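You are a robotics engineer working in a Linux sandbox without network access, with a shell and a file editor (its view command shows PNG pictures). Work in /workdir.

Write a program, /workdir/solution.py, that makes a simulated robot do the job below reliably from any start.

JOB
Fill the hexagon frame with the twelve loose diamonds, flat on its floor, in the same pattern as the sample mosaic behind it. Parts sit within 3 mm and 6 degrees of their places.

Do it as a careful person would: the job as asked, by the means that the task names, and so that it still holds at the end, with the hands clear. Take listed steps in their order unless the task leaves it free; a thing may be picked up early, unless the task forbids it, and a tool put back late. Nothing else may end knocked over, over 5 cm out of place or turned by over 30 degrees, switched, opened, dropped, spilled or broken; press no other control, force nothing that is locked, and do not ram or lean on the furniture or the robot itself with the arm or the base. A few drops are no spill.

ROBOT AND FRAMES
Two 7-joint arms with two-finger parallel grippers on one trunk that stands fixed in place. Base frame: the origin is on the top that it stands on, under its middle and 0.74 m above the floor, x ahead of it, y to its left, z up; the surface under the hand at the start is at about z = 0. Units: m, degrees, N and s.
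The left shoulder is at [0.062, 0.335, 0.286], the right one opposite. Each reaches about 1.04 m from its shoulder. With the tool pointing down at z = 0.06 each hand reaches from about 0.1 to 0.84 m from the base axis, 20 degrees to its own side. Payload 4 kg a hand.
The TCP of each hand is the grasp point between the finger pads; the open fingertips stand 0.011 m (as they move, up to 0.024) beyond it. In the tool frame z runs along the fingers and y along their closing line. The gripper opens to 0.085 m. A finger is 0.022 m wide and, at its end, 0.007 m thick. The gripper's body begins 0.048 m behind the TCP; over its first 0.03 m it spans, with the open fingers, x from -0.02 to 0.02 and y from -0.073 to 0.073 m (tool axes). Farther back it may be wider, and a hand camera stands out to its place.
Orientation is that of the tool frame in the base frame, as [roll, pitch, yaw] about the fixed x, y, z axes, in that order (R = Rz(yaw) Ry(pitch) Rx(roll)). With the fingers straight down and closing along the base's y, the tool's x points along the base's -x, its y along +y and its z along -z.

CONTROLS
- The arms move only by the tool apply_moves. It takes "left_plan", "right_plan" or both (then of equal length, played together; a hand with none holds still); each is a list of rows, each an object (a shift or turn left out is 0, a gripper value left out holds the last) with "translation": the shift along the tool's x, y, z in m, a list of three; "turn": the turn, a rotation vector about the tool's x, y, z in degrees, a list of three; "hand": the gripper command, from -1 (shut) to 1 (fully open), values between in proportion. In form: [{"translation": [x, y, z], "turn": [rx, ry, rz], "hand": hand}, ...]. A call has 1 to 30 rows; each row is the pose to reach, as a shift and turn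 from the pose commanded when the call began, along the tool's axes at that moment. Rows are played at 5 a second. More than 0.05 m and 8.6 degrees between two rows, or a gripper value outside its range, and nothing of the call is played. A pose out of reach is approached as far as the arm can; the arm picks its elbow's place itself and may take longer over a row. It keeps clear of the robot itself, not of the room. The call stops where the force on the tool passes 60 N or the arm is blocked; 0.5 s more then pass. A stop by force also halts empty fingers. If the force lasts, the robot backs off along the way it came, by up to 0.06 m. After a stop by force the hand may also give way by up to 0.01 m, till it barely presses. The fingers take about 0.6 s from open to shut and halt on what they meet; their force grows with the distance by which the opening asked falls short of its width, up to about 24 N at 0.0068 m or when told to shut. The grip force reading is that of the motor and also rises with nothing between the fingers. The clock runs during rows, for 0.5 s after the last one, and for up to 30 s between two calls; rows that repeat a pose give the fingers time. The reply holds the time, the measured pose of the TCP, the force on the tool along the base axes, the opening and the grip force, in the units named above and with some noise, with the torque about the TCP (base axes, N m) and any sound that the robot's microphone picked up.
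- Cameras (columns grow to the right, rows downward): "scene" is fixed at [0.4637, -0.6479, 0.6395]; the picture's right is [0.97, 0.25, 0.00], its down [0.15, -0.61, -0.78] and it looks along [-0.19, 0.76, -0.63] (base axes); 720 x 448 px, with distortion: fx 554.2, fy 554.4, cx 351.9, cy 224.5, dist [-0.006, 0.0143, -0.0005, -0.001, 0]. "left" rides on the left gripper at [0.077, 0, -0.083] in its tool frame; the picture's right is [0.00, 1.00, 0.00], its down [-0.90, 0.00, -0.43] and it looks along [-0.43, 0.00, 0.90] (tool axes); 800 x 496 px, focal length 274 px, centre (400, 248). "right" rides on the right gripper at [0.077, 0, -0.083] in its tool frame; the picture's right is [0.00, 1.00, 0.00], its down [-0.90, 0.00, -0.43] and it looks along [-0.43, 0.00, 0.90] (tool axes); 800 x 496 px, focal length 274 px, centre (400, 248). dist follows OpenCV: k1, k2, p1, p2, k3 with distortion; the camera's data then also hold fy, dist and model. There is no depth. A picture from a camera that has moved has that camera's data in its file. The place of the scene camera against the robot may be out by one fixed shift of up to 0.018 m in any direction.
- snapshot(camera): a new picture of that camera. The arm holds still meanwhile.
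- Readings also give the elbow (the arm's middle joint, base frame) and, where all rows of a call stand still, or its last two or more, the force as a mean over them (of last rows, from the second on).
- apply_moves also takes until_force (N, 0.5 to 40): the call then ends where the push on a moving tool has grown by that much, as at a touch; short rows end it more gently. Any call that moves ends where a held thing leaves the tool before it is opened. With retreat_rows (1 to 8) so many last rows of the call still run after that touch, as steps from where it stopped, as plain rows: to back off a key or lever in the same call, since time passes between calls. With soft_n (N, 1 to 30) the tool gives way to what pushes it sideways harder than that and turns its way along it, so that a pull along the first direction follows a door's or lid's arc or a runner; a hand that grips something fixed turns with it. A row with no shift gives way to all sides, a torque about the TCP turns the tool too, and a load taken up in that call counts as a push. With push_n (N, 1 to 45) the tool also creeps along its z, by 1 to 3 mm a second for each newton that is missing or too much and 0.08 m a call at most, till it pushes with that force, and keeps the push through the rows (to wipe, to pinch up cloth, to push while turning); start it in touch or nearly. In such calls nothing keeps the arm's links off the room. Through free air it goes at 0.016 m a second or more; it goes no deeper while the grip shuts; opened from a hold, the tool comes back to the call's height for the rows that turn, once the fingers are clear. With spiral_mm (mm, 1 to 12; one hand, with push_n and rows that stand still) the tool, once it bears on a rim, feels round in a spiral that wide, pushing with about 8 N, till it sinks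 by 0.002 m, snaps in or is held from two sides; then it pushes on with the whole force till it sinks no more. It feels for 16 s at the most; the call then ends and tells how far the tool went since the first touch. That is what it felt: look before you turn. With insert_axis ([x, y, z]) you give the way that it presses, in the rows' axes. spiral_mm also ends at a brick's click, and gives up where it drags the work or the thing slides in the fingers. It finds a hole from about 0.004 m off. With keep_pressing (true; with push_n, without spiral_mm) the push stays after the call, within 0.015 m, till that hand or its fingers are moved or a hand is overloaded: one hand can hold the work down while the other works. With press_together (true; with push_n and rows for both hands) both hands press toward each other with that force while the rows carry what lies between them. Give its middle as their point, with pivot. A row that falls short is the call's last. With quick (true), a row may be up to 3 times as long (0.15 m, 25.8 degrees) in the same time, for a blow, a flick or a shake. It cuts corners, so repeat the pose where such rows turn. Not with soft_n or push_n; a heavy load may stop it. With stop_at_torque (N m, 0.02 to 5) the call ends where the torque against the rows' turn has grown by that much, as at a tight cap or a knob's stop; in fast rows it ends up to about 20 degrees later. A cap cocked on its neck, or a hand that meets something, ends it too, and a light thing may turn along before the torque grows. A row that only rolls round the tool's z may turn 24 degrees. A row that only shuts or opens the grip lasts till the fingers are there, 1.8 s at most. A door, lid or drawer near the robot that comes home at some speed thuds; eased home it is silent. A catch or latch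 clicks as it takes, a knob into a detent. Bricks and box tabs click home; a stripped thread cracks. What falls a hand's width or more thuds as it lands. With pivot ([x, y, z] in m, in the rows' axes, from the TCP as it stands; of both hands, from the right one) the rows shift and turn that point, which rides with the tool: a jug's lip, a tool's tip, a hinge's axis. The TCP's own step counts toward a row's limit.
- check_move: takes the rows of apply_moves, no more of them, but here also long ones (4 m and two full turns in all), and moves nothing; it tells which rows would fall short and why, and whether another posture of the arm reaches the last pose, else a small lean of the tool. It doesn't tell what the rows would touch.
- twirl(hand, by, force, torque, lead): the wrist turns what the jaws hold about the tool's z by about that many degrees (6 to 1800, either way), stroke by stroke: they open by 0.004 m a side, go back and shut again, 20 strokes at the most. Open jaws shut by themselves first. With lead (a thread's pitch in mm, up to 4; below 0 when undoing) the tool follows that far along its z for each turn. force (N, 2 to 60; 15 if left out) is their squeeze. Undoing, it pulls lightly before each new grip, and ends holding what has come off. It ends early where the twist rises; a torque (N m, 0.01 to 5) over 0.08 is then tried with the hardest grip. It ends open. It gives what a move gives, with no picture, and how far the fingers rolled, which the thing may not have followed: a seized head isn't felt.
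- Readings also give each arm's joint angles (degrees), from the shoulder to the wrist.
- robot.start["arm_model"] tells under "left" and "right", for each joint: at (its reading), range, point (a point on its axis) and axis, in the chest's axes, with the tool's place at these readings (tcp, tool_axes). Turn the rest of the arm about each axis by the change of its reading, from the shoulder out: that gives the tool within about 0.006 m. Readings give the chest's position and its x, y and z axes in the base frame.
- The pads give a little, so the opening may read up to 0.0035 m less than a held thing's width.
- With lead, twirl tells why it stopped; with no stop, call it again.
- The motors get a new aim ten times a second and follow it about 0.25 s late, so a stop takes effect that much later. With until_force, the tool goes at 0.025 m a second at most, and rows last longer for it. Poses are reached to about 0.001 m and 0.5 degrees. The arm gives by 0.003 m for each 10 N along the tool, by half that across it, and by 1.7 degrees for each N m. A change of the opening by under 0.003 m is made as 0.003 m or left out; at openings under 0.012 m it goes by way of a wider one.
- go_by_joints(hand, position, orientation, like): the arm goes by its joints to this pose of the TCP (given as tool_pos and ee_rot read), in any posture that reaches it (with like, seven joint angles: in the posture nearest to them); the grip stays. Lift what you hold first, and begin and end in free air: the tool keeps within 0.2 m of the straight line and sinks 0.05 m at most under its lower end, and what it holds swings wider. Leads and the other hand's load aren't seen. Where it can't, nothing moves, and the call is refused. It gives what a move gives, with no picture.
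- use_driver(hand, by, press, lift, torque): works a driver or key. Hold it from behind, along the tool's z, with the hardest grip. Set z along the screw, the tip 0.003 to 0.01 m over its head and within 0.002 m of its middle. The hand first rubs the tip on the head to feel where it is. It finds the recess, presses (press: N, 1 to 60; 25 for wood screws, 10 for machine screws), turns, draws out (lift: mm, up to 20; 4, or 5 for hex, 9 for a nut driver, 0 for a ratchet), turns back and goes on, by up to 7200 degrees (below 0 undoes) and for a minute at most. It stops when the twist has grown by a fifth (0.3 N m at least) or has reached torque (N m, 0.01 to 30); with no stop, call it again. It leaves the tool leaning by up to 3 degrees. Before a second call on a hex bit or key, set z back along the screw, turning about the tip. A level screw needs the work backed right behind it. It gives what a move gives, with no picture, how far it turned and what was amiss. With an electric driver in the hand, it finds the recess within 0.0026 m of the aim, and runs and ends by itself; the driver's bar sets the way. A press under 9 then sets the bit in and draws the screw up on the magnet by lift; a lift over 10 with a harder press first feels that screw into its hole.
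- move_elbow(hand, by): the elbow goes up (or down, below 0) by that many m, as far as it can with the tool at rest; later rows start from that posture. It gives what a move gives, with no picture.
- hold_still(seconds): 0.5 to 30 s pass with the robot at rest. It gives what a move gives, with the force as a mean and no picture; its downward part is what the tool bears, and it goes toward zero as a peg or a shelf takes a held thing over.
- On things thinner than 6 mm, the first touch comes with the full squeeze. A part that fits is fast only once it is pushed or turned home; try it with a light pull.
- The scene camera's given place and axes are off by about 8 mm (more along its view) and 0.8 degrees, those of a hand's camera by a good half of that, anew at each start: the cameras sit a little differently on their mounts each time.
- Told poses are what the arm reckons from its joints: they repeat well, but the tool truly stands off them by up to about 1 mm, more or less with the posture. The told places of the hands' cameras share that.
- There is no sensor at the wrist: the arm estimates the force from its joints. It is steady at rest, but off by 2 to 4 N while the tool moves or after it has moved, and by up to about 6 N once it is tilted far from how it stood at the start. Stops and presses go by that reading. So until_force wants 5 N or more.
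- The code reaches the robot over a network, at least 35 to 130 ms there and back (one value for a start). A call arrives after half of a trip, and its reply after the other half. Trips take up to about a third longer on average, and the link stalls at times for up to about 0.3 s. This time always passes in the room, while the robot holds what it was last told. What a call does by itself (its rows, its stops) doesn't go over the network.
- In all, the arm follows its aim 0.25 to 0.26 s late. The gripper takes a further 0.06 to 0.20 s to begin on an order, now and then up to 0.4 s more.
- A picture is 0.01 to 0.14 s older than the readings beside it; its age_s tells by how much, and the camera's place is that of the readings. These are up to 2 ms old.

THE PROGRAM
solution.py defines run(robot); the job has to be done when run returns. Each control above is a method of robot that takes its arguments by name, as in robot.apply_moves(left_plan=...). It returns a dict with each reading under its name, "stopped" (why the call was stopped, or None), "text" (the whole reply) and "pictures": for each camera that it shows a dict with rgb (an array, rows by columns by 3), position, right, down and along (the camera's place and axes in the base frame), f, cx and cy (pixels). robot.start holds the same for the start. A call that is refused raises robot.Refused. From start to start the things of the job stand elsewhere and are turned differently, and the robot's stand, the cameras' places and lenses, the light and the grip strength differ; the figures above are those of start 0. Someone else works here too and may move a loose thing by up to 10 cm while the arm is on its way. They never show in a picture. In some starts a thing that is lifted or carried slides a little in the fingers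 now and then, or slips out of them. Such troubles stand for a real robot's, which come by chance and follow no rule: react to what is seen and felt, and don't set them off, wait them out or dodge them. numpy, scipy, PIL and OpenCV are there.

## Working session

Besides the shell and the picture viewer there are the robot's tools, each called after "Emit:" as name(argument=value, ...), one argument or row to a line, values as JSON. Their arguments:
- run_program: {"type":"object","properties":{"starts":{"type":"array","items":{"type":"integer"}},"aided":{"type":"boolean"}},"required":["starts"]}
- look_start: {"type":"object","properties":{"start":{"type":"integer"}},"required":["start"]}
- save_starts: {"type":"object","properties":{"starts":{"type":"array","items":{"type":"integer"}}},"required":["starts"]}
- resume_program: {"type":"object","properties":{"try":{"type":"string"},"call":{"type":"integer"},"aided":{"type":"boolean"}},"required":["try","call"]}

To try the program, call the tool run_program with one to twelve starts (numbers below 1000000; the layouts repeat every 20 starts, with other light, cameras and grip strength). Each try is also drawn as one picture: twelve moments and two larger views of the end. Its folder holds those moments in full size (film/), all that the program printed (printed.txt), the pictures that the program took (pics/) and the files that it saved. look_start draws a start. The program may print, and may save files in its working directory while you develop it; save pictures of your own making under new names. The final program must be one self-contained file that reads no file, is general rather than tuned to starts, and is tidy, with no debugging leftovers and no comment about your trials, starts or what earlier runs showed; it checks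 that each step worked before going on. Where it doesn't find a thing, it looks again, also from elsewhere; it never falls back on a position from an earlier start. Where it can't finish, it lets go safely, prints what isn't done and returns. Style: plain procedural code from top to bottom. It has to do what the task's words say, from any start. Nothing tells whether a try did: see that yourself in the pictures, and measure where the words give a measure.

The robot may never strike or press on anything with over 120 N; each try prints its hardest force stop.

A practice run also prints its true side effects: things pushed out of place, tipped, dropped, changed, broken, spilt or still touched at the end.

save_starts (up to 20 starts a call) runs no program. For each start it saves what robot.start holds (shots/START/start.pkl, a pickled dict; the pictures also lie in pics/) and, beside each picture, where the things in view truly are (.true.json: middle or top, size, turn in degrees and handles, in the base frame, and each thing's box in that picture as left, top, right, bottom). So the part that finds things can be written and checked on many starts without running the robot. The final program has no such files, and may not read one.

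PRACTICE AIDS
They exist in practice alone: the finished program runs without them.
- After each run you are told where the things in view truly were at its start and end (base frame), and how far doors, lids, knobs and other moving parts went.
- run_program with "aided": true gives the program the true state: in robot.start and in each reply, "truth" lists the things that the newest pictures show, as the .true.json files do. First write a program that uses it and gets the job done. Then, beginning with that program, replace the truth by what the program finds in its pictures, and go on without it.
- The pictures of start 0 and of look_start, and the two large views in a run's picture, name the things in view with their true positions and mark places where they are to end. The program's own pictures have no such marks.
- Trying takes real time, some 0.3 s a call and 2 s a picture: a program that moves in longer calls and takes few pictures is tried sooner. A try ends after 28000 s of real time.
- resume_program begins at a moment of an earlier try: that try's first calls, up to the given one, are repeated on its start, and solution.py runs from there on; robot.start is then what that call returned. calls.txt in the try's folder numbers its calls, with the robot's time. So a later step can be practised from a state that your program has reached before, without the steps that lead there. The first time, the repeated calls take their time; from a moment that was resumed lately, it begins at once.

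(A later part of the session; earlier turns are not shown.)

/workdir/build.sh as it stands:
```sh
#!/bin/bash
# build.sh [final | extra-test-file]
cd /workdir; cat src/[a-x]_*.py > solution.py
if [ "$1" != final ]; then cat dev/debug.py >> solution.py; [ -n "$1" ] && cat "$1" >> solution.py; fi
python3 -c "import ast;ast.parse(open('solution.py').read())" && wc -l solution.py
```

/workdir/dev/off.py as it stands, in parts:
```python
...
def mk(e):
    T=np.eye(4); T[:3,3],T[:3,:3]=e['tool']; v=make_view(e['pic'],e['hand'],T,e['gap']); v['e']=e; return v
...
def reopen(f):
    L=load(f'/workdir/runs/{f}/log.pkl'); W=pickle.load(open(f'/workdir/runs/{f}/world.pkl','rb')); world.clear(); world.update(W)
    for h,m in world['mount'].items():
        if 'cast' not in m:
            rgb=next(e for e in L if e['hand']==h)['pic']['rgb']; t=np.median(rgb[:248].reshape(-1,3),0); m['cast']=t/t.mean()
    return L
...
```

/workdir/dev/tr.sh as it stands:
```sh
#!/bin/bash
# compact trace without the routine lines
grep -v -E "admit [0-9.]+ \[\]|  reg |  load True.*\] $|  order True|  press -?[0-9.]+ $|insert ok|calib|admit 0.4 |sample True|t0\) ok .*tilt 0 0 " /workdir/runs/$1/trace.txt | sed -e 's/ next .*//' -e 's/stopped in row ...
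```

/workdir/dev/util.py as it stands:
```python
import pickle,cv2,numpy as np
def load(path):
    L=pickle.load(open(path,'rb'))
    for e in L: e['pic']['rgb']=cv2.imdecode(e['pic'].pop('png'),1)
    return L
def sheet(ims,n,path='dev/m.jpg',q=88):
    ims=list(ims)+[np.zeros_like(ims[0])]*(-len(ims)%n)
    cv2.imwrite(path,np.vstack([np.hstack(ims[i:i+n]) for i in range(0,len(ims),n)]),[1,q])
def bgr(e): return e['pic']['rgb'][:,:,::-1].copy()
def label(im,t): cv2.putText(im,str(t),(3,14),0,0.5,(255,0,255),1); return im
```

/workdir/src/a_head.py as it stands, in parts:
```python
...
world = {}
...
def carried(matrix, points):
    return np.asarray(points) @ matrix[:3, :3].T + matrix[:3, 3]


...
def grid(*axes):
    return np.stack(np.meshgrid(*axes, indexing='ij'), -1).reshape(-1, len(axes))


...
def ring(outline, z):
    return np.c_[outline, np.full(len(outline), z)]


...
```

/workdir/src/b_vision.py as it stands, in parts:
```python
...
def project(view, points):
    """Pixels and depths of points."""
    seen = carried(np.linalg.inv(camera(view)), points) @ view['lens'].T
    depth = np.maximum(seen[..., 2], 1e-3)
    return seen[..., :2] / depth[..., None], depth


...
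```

Emit:
run_program(
  starts=[15,8,18,19],
)

```text
start 15: the program ran to its end; ended at 936 s after 594 calls; force stops 0; side effects: none; picture: runs/015_start15/film.png
truly, at the start (base frame, m): beige diamond middle [0.141, 0.206, 0.008], turned 136.0 degrees; beige diamond middle [0.281, -0.054, 0.008], turned -60.0 degrees; beige diamond middle [0.337, 0.362, 0.008], turned -76.0 degrees; beige diamond middle [0.152, 0.287, 0.008], turned -111.0 degrees; gold diamond middle [0.211, -0.026, 0.013], turned -83.0 degrees; gold diamond middle [0.378, -0.047, 0.013], turned -128.0 degrees; gold diamond middle [0.425, 0.24, 0.013], turned -59.0 degrees; gold diamond middle [0.474, -0.075, 0.013], turned -124.0 degrees; black diamond middle [0.407, 0.333, 0.017], turned -129.0 degrees; black diamond middle [0.193, -0.11, 0.017], turned -1.0 degrees; black diamond middle [0.194, 0.069, 0.017], turned -131.0 degrees; black diamond middle [0.341, 0.243, 0.017], turned -112.0 degrees; sample mosaic middle [0.581, 0.22, 0.068], turned -125.0 degrees; hexagon frame middle [0.335, 0.098, 0.011], turned -90.0 degrees; teal t-shirt middle [0.378, 0.712, 0.032], its own corners (two of the hem, then the upper outer ends) [[0.352, 0.684, 0.002], [0.363, 0.743, 0.001], [0.348, 0.802, 0.001], [0.422, 0.667, 0.001]], the middle of its top edge [0.393, 0.735, 0.061], 19% lying open
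truly, at the end (base frame, m): beige diamond middle [0.291, 0.073, 0.018], turned 120.0 degrees; beige diamond middle [0.35, 0.072, 0.018], turned -60.0 degrees; beige diamond middle [0.38, 0.124, 0.018], turned 120.0 degrees; beige diamond middle [0.32, 0.125, 0.018], turned -61.0 degrees; gold diamond middle [0.335, 0.047, 0.023], turned 180.0 degrees; gold diamond middle [0.336, 0.15, 0.023], turned 180.0 degrees; gold diamond middle [0.306, 0.098, 0.023], turned 0.0 degrees; gold diamond middle [0.365, 0.099, 0.023], turned -180.0 degrees; black diamond middle [0.291, 0.124, 0.027], turned -120.0 degrees; black diamond middle [0.35, 0.124, 0.027], turned 60.0 degrees; black diamond middle [0.321, 0.072, 0.027], turned -120.0 degrees; black diamond middle [0.38, 0.074, 0.027], turned -120.0 degrees; hexagon frame middle [0.335, 0.098, 0.011], turned -90.0 degrees; sample mosaic middle [0.581, 0.22, 0.068], turned -125.0 degrees; stamp holder middle [0.325, -0.522, 0.041], turned -90.0 degrees
The mosaic is complete.
cpu 118 pics 143 {'FAILED': 0, 'SLID': 1, 'left the tool': 0, 'stock': 12, 'SEEK': 0, 'bring_in': 3, 'order False': 0, 'HIGH': 0}

start 8: the program ran to its end; ended at 828 s after 561 calls; force stops 0; side effects: none; picture: runs/015_start8/film.png
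truly, at the start (base frame, m): beige diamond middle [0.215, 0.197, 0.008], turned -75.0 degrees; beige diamond middle [0.339, -0.136, 0.008], turned 57.0 degrees; beige diamond middle [0.362, 0.287, 0.008], turned -92.0 degrees; beige diamond middle [0.258, 0.278, 0.008], turned 8.0 degrees; gold diamond middle [0.254, -0.106, 0.013], turned -108.0 degrees; gold diamond middle [0.444, -0.105, 0.013], turned -90.0 degrees; gold diamond middle [0.428, 0.182, 0.013], turned -47.0 degrees; gold diamond middle [0.421, -0.225, 0.013], turned -84.0 degrees; black diamond middle [0.434, 0.296, 0.017], turned 141.0 degrees; black diamond middle [0.236, -0.225, 0.017], turned -114.0 degrees; black diamond middle [0.16, -0.014, 0.017], turned -88.0 degrees; black diamond middle [0.326, 0.184, 0.017], turned -108.0 degrees; hexagon frame middle [0.335, 0.048, 0.011], turned -90.0 degrees; sample mosaic middle [0.605, 0.001, 0.068], turned -119.0 degrees; teal t-shirt middle [0.378, 0.662, 0.032], its own corners (two of the hem, then the upper outer ends) [[0.352, 0.634, 0.002], [0.363, 0.693, 0.001], [0.348, 0.752, 0.001], [0.422, 0.617, 0.001]], the middle of its top edge [0.393, 0.685, 0.061], 19% lying open; letter e block middle [0.335, -0.362, 0.015], turned -96.0 degrees
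truly, at the end (base frame, m): beige diamond middle [0.38, 0.074, 0.018], turned -60.0 degrees; beige diamond middle [0.35, 0.022, 0.018], turned 120.0 degrees; beige diamond middle [0.291, 0.022, 0.018], turned -60.0 degrees; beige diamond middle [0.321, 0.073, 0.018], turned -60.0 degrees; gold diamond middle [0.306, 0.048, 0.023], turned -180.0 degrees; gold diamond middle [0.335, -0.004, 0.023], turned -1.0 degrees; gold diamond middle [0.335, 0.1, 0.023], turned 0.0 degrees; gold diamond middle [0.365, 0.048, 0.023], turned 0.0 degrees; black diamond middle [0.321, 0.022, 0.027], turned 60.0 degrees; black diamond middle [0.351, 0.074, 0.027], turned -120.0 degrees; black diamond middle [0.38, 0.023, 0.027], turned -120.0 degrees; black diamond middle [0.292, 0.074, 0.027], turned -120.0 degrees; hexagon frame middle [0.335, 0.048, 0.011], turned -90.0 degrees; sample mosaic middle [0.605, 0.001, 0.068], turned -119.0 degrees; stamp holder middle [0.325, -0.572, 0.041], turned -90.0 degrees
The mosaic is complete.
cpu 114 pics 137 {'FAILED': 0, 'SLID': 5, 'left the tool': 1, 'stock': 11, 'SEEK': 0, 'bring_in': 1, 'order False': 0, 'HIGH': 0}

start 18: the program ran to its end; ended at 922 s after 587 calls; force stops 0; side effects: none; picture: runs/015_start18/film.png
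truly, at the start (base frame, m): beige diamond middle [0.145, 0.081, 0.008], turned -74.0 degrees; beige diamond middle [0.273, -0.162, 0.008], turned -77.0 degrees; beige diamond middle [0.427, 0.295, 0.008], turned -74.0 degrees; beige diamond middle [0.164, 0.223, 0.008], turned -114.0 degrees; gold diamond middle [0.349, -0.101, 0.013], turned -106.0 degrees; gold diamond middle [0.427, -0.086, 0.013], turned -137.0 degrees; gold diamond middle [0.469, 0.175, 0.013], turned -75.0 degrees; gold diamond middle [0.444, -0.173, 0.013], turned 3.0 degrees; black diamond middle [0.515, 0.283, 0.017], turned -130.0 degrees; black diamond middle [0.173, -0.106, 0.017], turned -79.0 degrees; black diamond middle [0.174, -0.002, 0.017], turned 20.0 degrees; black diamond middle [0.339, 0.183, 0.017], turned -112.0 degrees; hexagon frame middle [0.335, 0.048, 0.011], turned -90.0 degrees; sample mosaic middle [0.567, -0.011, 0.068], turned -85.0 degrees; teal t-shirt middle [0.378, 0.661, 0.032], its own corners (two of the hem, then the upper outer ends) [[0.353, 0.634, 0.002], [0.363, 0.693, 0.001], [0.348, 0.752, 0.001], [0.422, 0.617, 0.001]], the middle of its top edge [0.393, 0.685, 0.061], 19% lying open
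truly, at the end (base frame, m): beige diamond middle [0.29, 0.023, 0.018], turned -60.0 degrees; beige diamond middle [0.35, 0.023, 0.018], turned -60.0 degrees; beige diamond middle [0.379, 0.074, 0.018], turned 120.0 degrees; beige diamond middle [0.32, 0.074, 0.018], turned -60.0 degrees; gold diamond middle [0.305, 0.048, 0.023], turned 180.0 degrees; gold diamond middle [0.365, 0.049, 0.023], turned -180.0 degrees; gold diamond middle [0.335, 0.1, 0.023], turned 180.0 degrees; gold diamond middle [0.335, -0.003, 0.023], turned 0.0 degrees; black diamond middle [0.32, 0.023, 0.027], turned -120.0 degrees; black diamond middle [0.379, 0.023, 0.027], turned -120.0 degrees; black diamond middle [0.29, 0.074, 0.027], turned -120.0 degrees; black diamond middle [0.349, 0.074, 0.027], turned 60.0 degrees; hexagon frame middle [0.335, 0.048, 0.011], turned -90.0 degrees; sample mosaic middle [0.567, -0.011, 0.068], turned -85.0 degrees; stamp holder middle [0.325, -0.572, 0.041], turned -90.0 degrees
The mosaic is complete.
cpu 307 pics 139 {'FAILED': 0, 'SLID': 4, 'left the tool': 1, 'stock': 11, 'SEEK': 0, 'bring_in': 3, 'order False': 0, 'HIGH': 0}

start 19: the program ran to its end; ended at 768 s after 506 calls; force stops 0; side effects: none; picture: runs/015_start19/film.png
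truly, at the start (base frame, m): beige diamond middle [0.113, 0.079, 0.008], turned -49.0 degrees; beige diamond middle [0.353, -0.26, 0.008], turned -64.0 degrees; beige diamond middle [0.29, 0.252, 0.008], turned -96.0 degrees; beige diamond middle [0.173, 0.169, 0.008], turned -96.0 degrees; gold diamond middle [0.245, -0.15, 0.013], turned -109.0 degrees; gold diamond middle [0.332, -0.153, 0.013], turned -101.0 degrees; gold diamond middle [0.354, 0.132, 0.013], turned -169.0 degrees; gold diamond middle [0.461, -0.238, 0.013], turned -97.0 degrees; black diamond middle [0.39, 0.222, 0.017], turned -129.0 degrees; black diamond middle [0.174, -0.261, 0.017], turned -120.0 degrees; black diamond middle [0.138, -0.11, 0.017], turned -102.0 degrees; black diamond middle [0.284, 0.145, 0.017], turned -105.0 degrees; sample mosaic middle [0.532, 0.036, 0.068], turned -70.0 degrees; hexagon frame middle [0.285, -0.002, 0.011], turned -90.0 degrees; end stop middle [0.36, -0.447, 0.021], turned -90.0 degrees; letter e block middle [0.285, -0.412, 0.015], turned -96.0 degrees
truly, at the end (base frame, m): beige diamond middle [0.33, 0.024, 0.018], turned -60.0 degrees; beige diamond middle [0.3, -0.028, 0.018], turned -60.0 degrees; beige diamond middle [0.241, -0.027, 0.018], turned 120.0 degrees; beige diamond middle [0.271, 0.024, 0.018], turned -61.0 degrees; gold diamond middle [0.256, -0.002, 0.023], turned -180.0 degrees; gold diamond middle [0.314, -0.002, 0.023], turned 0.0 degrees; gold diamond middle [0.286, -0.053, 0.023], turned -180.0 degrees; gold diamond middle [0.285, 0.05, 0.023], turned -180.0 degrees; black diamond middle [0.329, -0.027, 0.027], turned -120.0 degrees; black diamond middle [0.27, -0.028, 0.027], turned -120.0 degrees; black diamond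 middle [0.24, 0.024, 0.027], turned -120.0 degrees; black diamond middle [0.3, 0.024, 0.027], turned 59.0 degrees; hexagon frame middle [0.285, -0.002, 0.011], turned -90.0 degrees; sample mosaic middle [0.532, 0.036, 0.068], turned -70.0 degrees; stamp holder middle [0.275, -0.622, 0.041], turned -90.0 degrees; letter s block middle [0.225, -0.482, 0.015], turned 5.0 degrees
The mosaic is complete.
cpu 97 pics 122 {'FAILED': 0, 'SLID': 1, 'left the tool': 0, 'stock': 9, 'SEEK': 0, 'bring_in': 1, 'order False': 0, 'HIGH': 0}
```

```bash
cd /workdir; dev/tr.sh 015_start18 170 | grep -v elbow | head -70
```

```text
[144s #21] bring_in left
[174s #29] DROPPED beige [427.41 255.87  89.27]
[192s #33]   admit 0.6 ['beige(403.5,247.3,8.0 y103 t0)0.74']
[192s #33] stock [422.68 253.99  69.55] missing [] open 10 cpu 6
[211s #36]   load True [0.09 0.45 4.45] [-0.02 -0.68  0.04] SLID
[240s #37] bring_in right
[304s #48]   load True [-0.57  0.22  5.08] [-0.01  4.55  0.06] SLID
[382s #59] DROPPED black [363.66 115.97 103.22]
[398s #63]   admit 0.6 ['black(402.5,309.9,14.5 y-59 t90)0.88']
[398s #63] stock [358.63 120.46  74.79] missing [] open 4 cpu 6
[420s #65] DROPPED black [380.13  28.24 101.69]
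[437s #69]   admit 0.6 ['black(464.3,-14.4,14.5 y-146 t90)0.87']
[437s #69] stock [381.25  29.09  71.53] missing [] open 4 cpu 6
[486s #73] bring_in left
[501s #75] DROPPED black [320.33  20.76 106.42]
[517s #79]   admit 0.6 ['black(317.3,24.8,33.8 y70 t38)0.66']
[517s #79]   admit 0.6 ['beige(289.1,22.8,18.0 y-61 t0)0.69', 'gold(304.3,51.2,22.5 y180 t0)0.67']
[517s #79] stock [317.45  20.12  76.8 ] missing [] open 4 cpu 106
[555s #81] pick left black(317.5,24.5,33.8 y70 t38) ok ['bl0.78/0.4', 'bl0.87/0.2'] gap 0.0289 0.0469 tilt 14 30 resid 0 roll 261 272
[556s #81]   short left [288.99 -83.53  98.19] at [311.3   29.23 165.7 ]  5 (left hand): the held thing left the tool; the comman [-1.6, -0.8, 0.6] 0.0 [ 59  14   6 123  
[556s #81] set_down 0.0 [311.3   29.23 165.7 ] [  0.39 -50.81   0.17 260.18  -8.51 -11.5 ] [ 59.  14.   6. 123.   5.  30. -86.]
[572s #85]   admit 0.6 ['black(320.9,23.3,41.2 y-150 t44)0.70']
[572s #85]   admit 0.6 ['beige(349.9,22.4,18.0 y123 t0)0.81', 'beige(289.1,22.9,18.0 y-59 t0)0.72', 'gold(304.2,51.1,22.5 y-180 t0)0.60']
[572s #85] stock [317.86  24.28 133.32] missing [] open 4 cpu 103
[617s #87] pick left black(321.6,22.3,41.2 y-149 t44) ok ['bl0.61/1.0', 'bl0.80/0.2'] gap 0.0289 0.0359 tilt 33 30 resid 0 roll 221 271
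[625s #88] set_down 0.0289 [465.85  94.24  46.8 ] [  0.47 -30.8    0.05 270.81  25.94 -15.07] [ 83.  64.  63.  98. -31.  50. -77.]
[641s #92]   admit 0.6 ['black(474.5,107.9,17.0 y90 t0)0.75']
[641s #92] stock [474.51 108.64  17.28] missing [] open 4 cpu 5
[666s #95] set_down 0.0289 [214.46 -52.54  38.4 ] [  0.42 -68.53   0.04  68.37   0.1   -0.  ] [ 62.  38.  -8. 112.  10.  30. 103.]
[680s #99]   admit 0.6 ['gold(213.8,-52.5,12.5 y150 t0)0.69']
[680s #99] stock [214.78 -52.    12.49] missing [] open 4 cpu 5
[699s #101] DROPPED gold [243.58 -30.48  93.47]
[715s #105]   admit 0.6 ['gold(245.0,-35.2,12.5 y167 t0)0.68']
[715s #105] stock [249.75 -29.01  70.17] missing [] open 4 cpu 5
[728s #108]   load True [-0.05  0.57  0.11] [ 0.1   4.62 -0.3 ] SLID
[778s #115] pick left black(403.1,309.6,14.5 y-59 t90) ok ['bl0.90/0.6', 'bl0.87/0.4'] gap 0.0289 0.0409 tilt 52 45 resid 0 roll 206 105
[784s #116]   load True [-1.26  0.55  3.06] [ 0.01  0.75 -0.02] SLID
[788s #116] set_down 0.0289 [395.15 239.69  35.1 ] [  0.35 -15.96   0.04 105.73  45.7    0.05] [ 51.  53.  12. 104.  28.  59.  28.]
[804s #120]   admit 0.6 ['black(394.6,263.5,17.0 y60 t0)0.81']
[804s #120] stock [394.61 268.09  17.72] missing [] open 2 cpu 4
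[845s #126] pick left black(463.6,-13.8,14.5 y-147 t90) ok ['bl0.79/0.1', 'bl0.83/1.2'] gap 0.0289 0.0409 tilt 41 45 resid 15 roll 157 92
[857s #127] set_down 0.0289 [463.36  89.04  39.2 ] [  0.47 -31.5    0.04  91.5   38.84 -22.52] [67. 57. 19. 91. 30. 57. 45.]
[873s #131]   admit 0.6 ['black(472.6,108.8,17.0 y31 t0)0.78']
[873s #131] stock [474.69 107.96  24.48] missing [] open 1 cpu 5
[918s #139] stock [334.46  48.08   0.  ] missing [] open 0 cpu 2
```

```bash
cd /workdir; for r in 015_start15 015_start8 015_start19; do echo == $r; dev/tr.sh $r 170 | grep -E "short|SLID|unreach|bring|tilt [1-9]|FAILED|HIGH"; done
```

```text
== 015_start15
[83s #12] bring_in left
[207s #29] bring_in right
[246s #35] pick right beige(391.9,268.6,14.5 y-127 t90) ok ['be0.80/0.6', 'be0.81/0.5'] gap 0.0288 0.0409 tilt 52 30 resid 15 roll 84 78
[293s #42] pick right beige(495.2,116.7,8.0 y4 t0) ok ['be0.90/0.9', 'be0.87/0.3'] gap 0.0288 0.0469 tilt 15 15 resid 0 roll 253 253
[348s #51]   unreachable right [[0.62, 81.62, 0.03, 162.01], [0.57, 73.03, 0.07, 103.03]]
[358s #53] pick right beige(151.7,286.4,8.0 y69 t0) ok ['be0.68/0.5', 'be0.79/0.3'] gap 0.0288 0.0469 tilt 30 30 resid 0 roll 162 105
[363s #54]   load True [-2.94  0.12  4.72] [ 0.05  6.55 -0.16] SLID
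[571s #86] pick right gold(372.4,95.1,26.3 y-2 t15) ok ['go0.78/0.5', 'go0.88/0.3'] gap 0.0288 0.0469 tilt 15 0 resid 0 roll 88 75
[739s #114] pick right gold(385.9,-58.2,14.5 y-1 t90) ok ['go0.89/0.6', 'go0.91/0.1'] gap 0.0288 0.0409 tilt 41 45 resid 15 roll 123 78
[891s #135] bring_in left
== 015_start8
[165s #29]   load True [ 2.4  -0.18 -0.28] [-0.07  5.85  0.21] SLID
[169s #29]   short right [350.69  21.71  37.98] at [351.2  22.5  45.1]  5 (right hand): the force on the tool changed by as muc [0.0, 0.5, 1.3] 0.0288 [53 42  1 99  4 44 
[170s #30]   load True [-2.54  0.56  4.39] [-0.01 -6.55  0.33] SLID
[280s #48]   load True [ 1.64  0.08 -3.35] [-0.01  3.39  0.23] SLID
[284s #48]   short right [474.74 108.65  25.82] at [475.5 108.7  30. ]  7 (right hand): the force on the tool changed by as muc [0.0, 0.3, -0.2] 0.0288 [ 54  57  20  69 -
[495s #84]   load True [-0.2   0.65  5.11] [-0.01 -0.09  0.23] SLID
[560s #93]   short right [453.78  -6.57 102.91] at [453.9  -6.7 103.5]  7 (right hand): the held thing left the tool; the comma [-1.0, -0.1, -1.1] 0.0 [ 38  36  -3  96   
[632s #101] bring_in left
[754s #124] pick left black(435.3,-71.4,14.5 y31 t90) ok ['bl0.86/0.6', 'bl0.86/0.6'] gap 0.0288 0.0409 tilt 41 45 resid 15 roll 175 268
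[759s #125]   load True [-0.79  0.06  2.51] [0.02 2.01 0.  ] SLID
== 015_start19
[397s #59] bring_in left
[427s #67] pick left gold(392.1,-64.2,14.5 y164 t90) ok ['go0.87/0.4', 'go0.72/0.3'] gap 0.0288 0.0409 tilt 52 45 resid 0 roll 140 90
[626s #98] pick left black(159.1,71.8,14.5 y90 t90) ok ['bl0.87/0.3', 'bl0.86/0.5'] gap 0.0288 0.0409 tilt 52 45 resid 0 roll 53 89
[670s #106]   load True [-1.25  0.14  1.48] [-0.01  2.64  0.11] SLID
[694s #109] pick left black(142.8,-86.9,14.5 y75 t90) ok ['bl0.85/0.5', 'bl0.85/0.6'] gap 0.0288 0.0409 tilt 41 45 resid 15 roll 234 101
```

View /workdir/runs/015_start15/film.png

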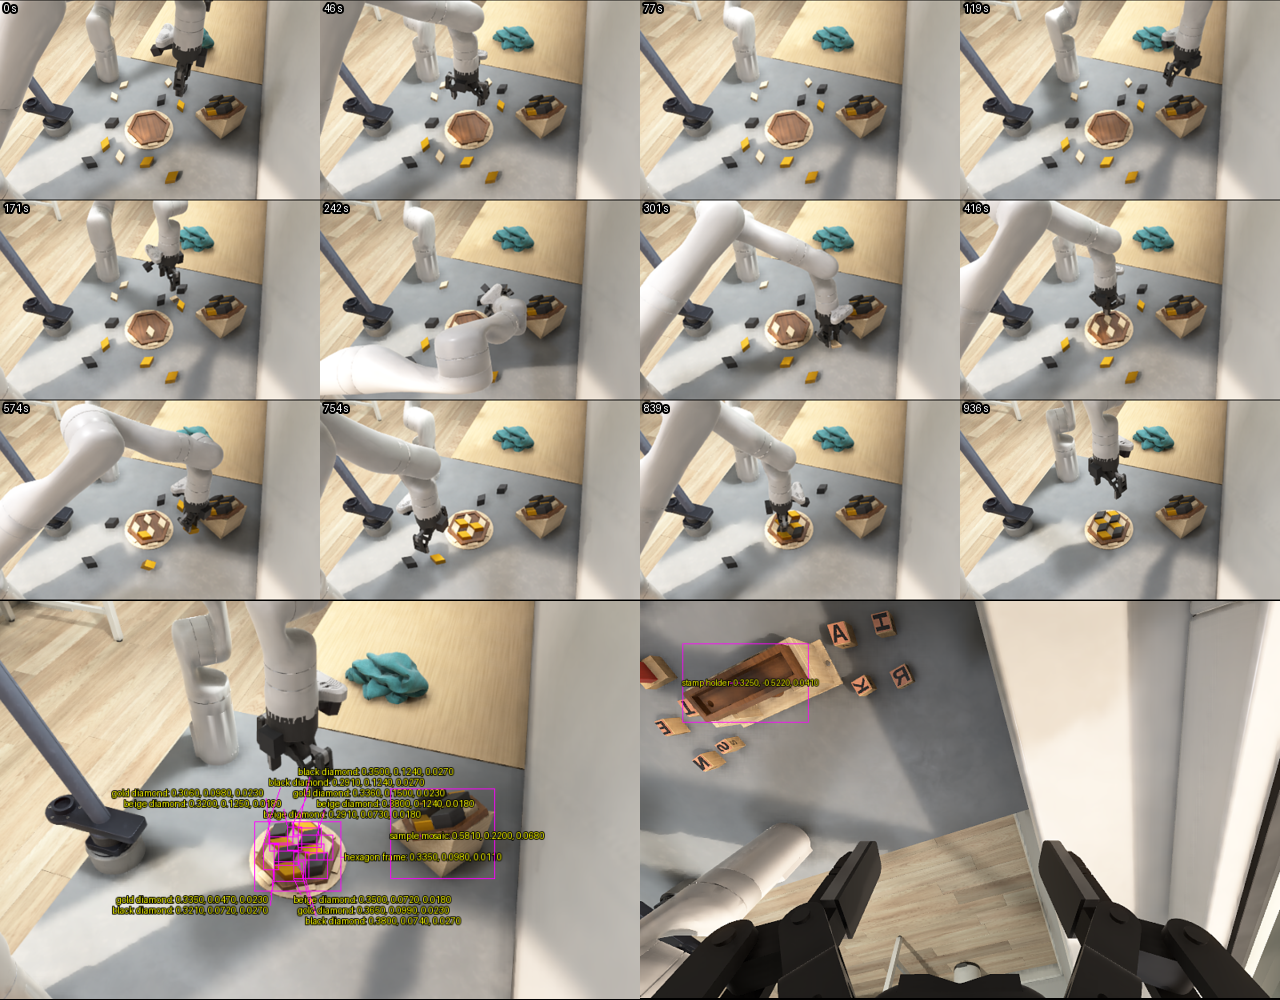

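```bash
cd /workdir; cat > /tmp/t.py <<'E'
exec(open('/workdir/dev/off.py').read())
ims=[]
for run in ('015_start15','015_start18'):
    L=reopen(run)
    def ortho(e,T,z):
        v=mk(e); g=np.linspace(.085,-.085,340); P=carried(T,ring(grid(g,g),z)); px=project(v,P)[0].reshape(340,340,2).astype(np.float32)
        return cv2.remap(v['rgb'][:,:,::-1].copy(),px,None,cv2.INTER_CUBIC)
    e=[e for e in L if e['tag']=='front_view'][-1]
    ims.append(np.hstack([ortho(e,world['fixtures'][1]['pose'],.035),ortho([e for e in L if e['tag']=='look_down'][-1],world['frame']['pose'],.035)]))
cv2.imwrite('/workdir/dev/m.jpg',np.hstack(ims))
E
python3 /tmp/t.py
```

```text
(no output)
```

View /workdir/dev/m.jpg

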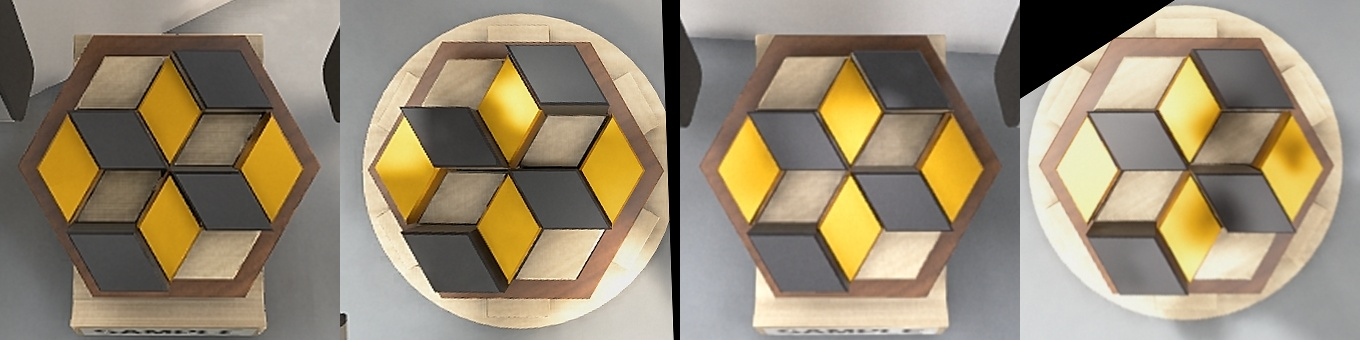

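```bash
cd /workdir; ./build.sh final; cat > dev/lint.py <<'E'
import ast,re,sys
s=open('/workdir/solution.py').read(); T=ast.parse(s)
loads=[n.id for n in ast.walk(T) if isinstance(n,ast.Name) and isinstance(n.ctx,ast.Load)]
for n in T.body:
    names=[n.name] if isinstance(n,ast.FunctionDef) else [x.id for t in getattr(n,'targets',[]) for x in ast.walk(t) if isinstance(x,ast.Name)]+[ (a.asname or a.name) for a in getattr(n,'names',[])]
    for k in names:
        if k not in loads: print('unused',k)
    if isinstance(n,ast.FunctionDef):
        L={x.id for x in ast.walk(n) if isinstance(x,ast.Name) and isinstance(x.ctx,ast.Load)}
        for k in {x.id for x in ast.walk(n) if isinstance(x,ast.Name) and isinstance(x.ctx,ast.Store)}|{a.arg for a in n.args.args}:
            if k not in L and k!='_': print('unused local',n.name,k)
print('long lines',[i+1 for i,l in enumerate(s.split('\n')) if len(l)>130])
print(re.findall(r'print\(.*|open\(',s))
E
python3 dev/lint.py; ./build.sh
```

```text
1451 solution.py
long lines [376]
["print(f'The robot refused {control}: {refusal}')", "print('The mosaic is complete.' if trouble is None else f'Not done: {trouble}.')"]
1510 solution.py
```

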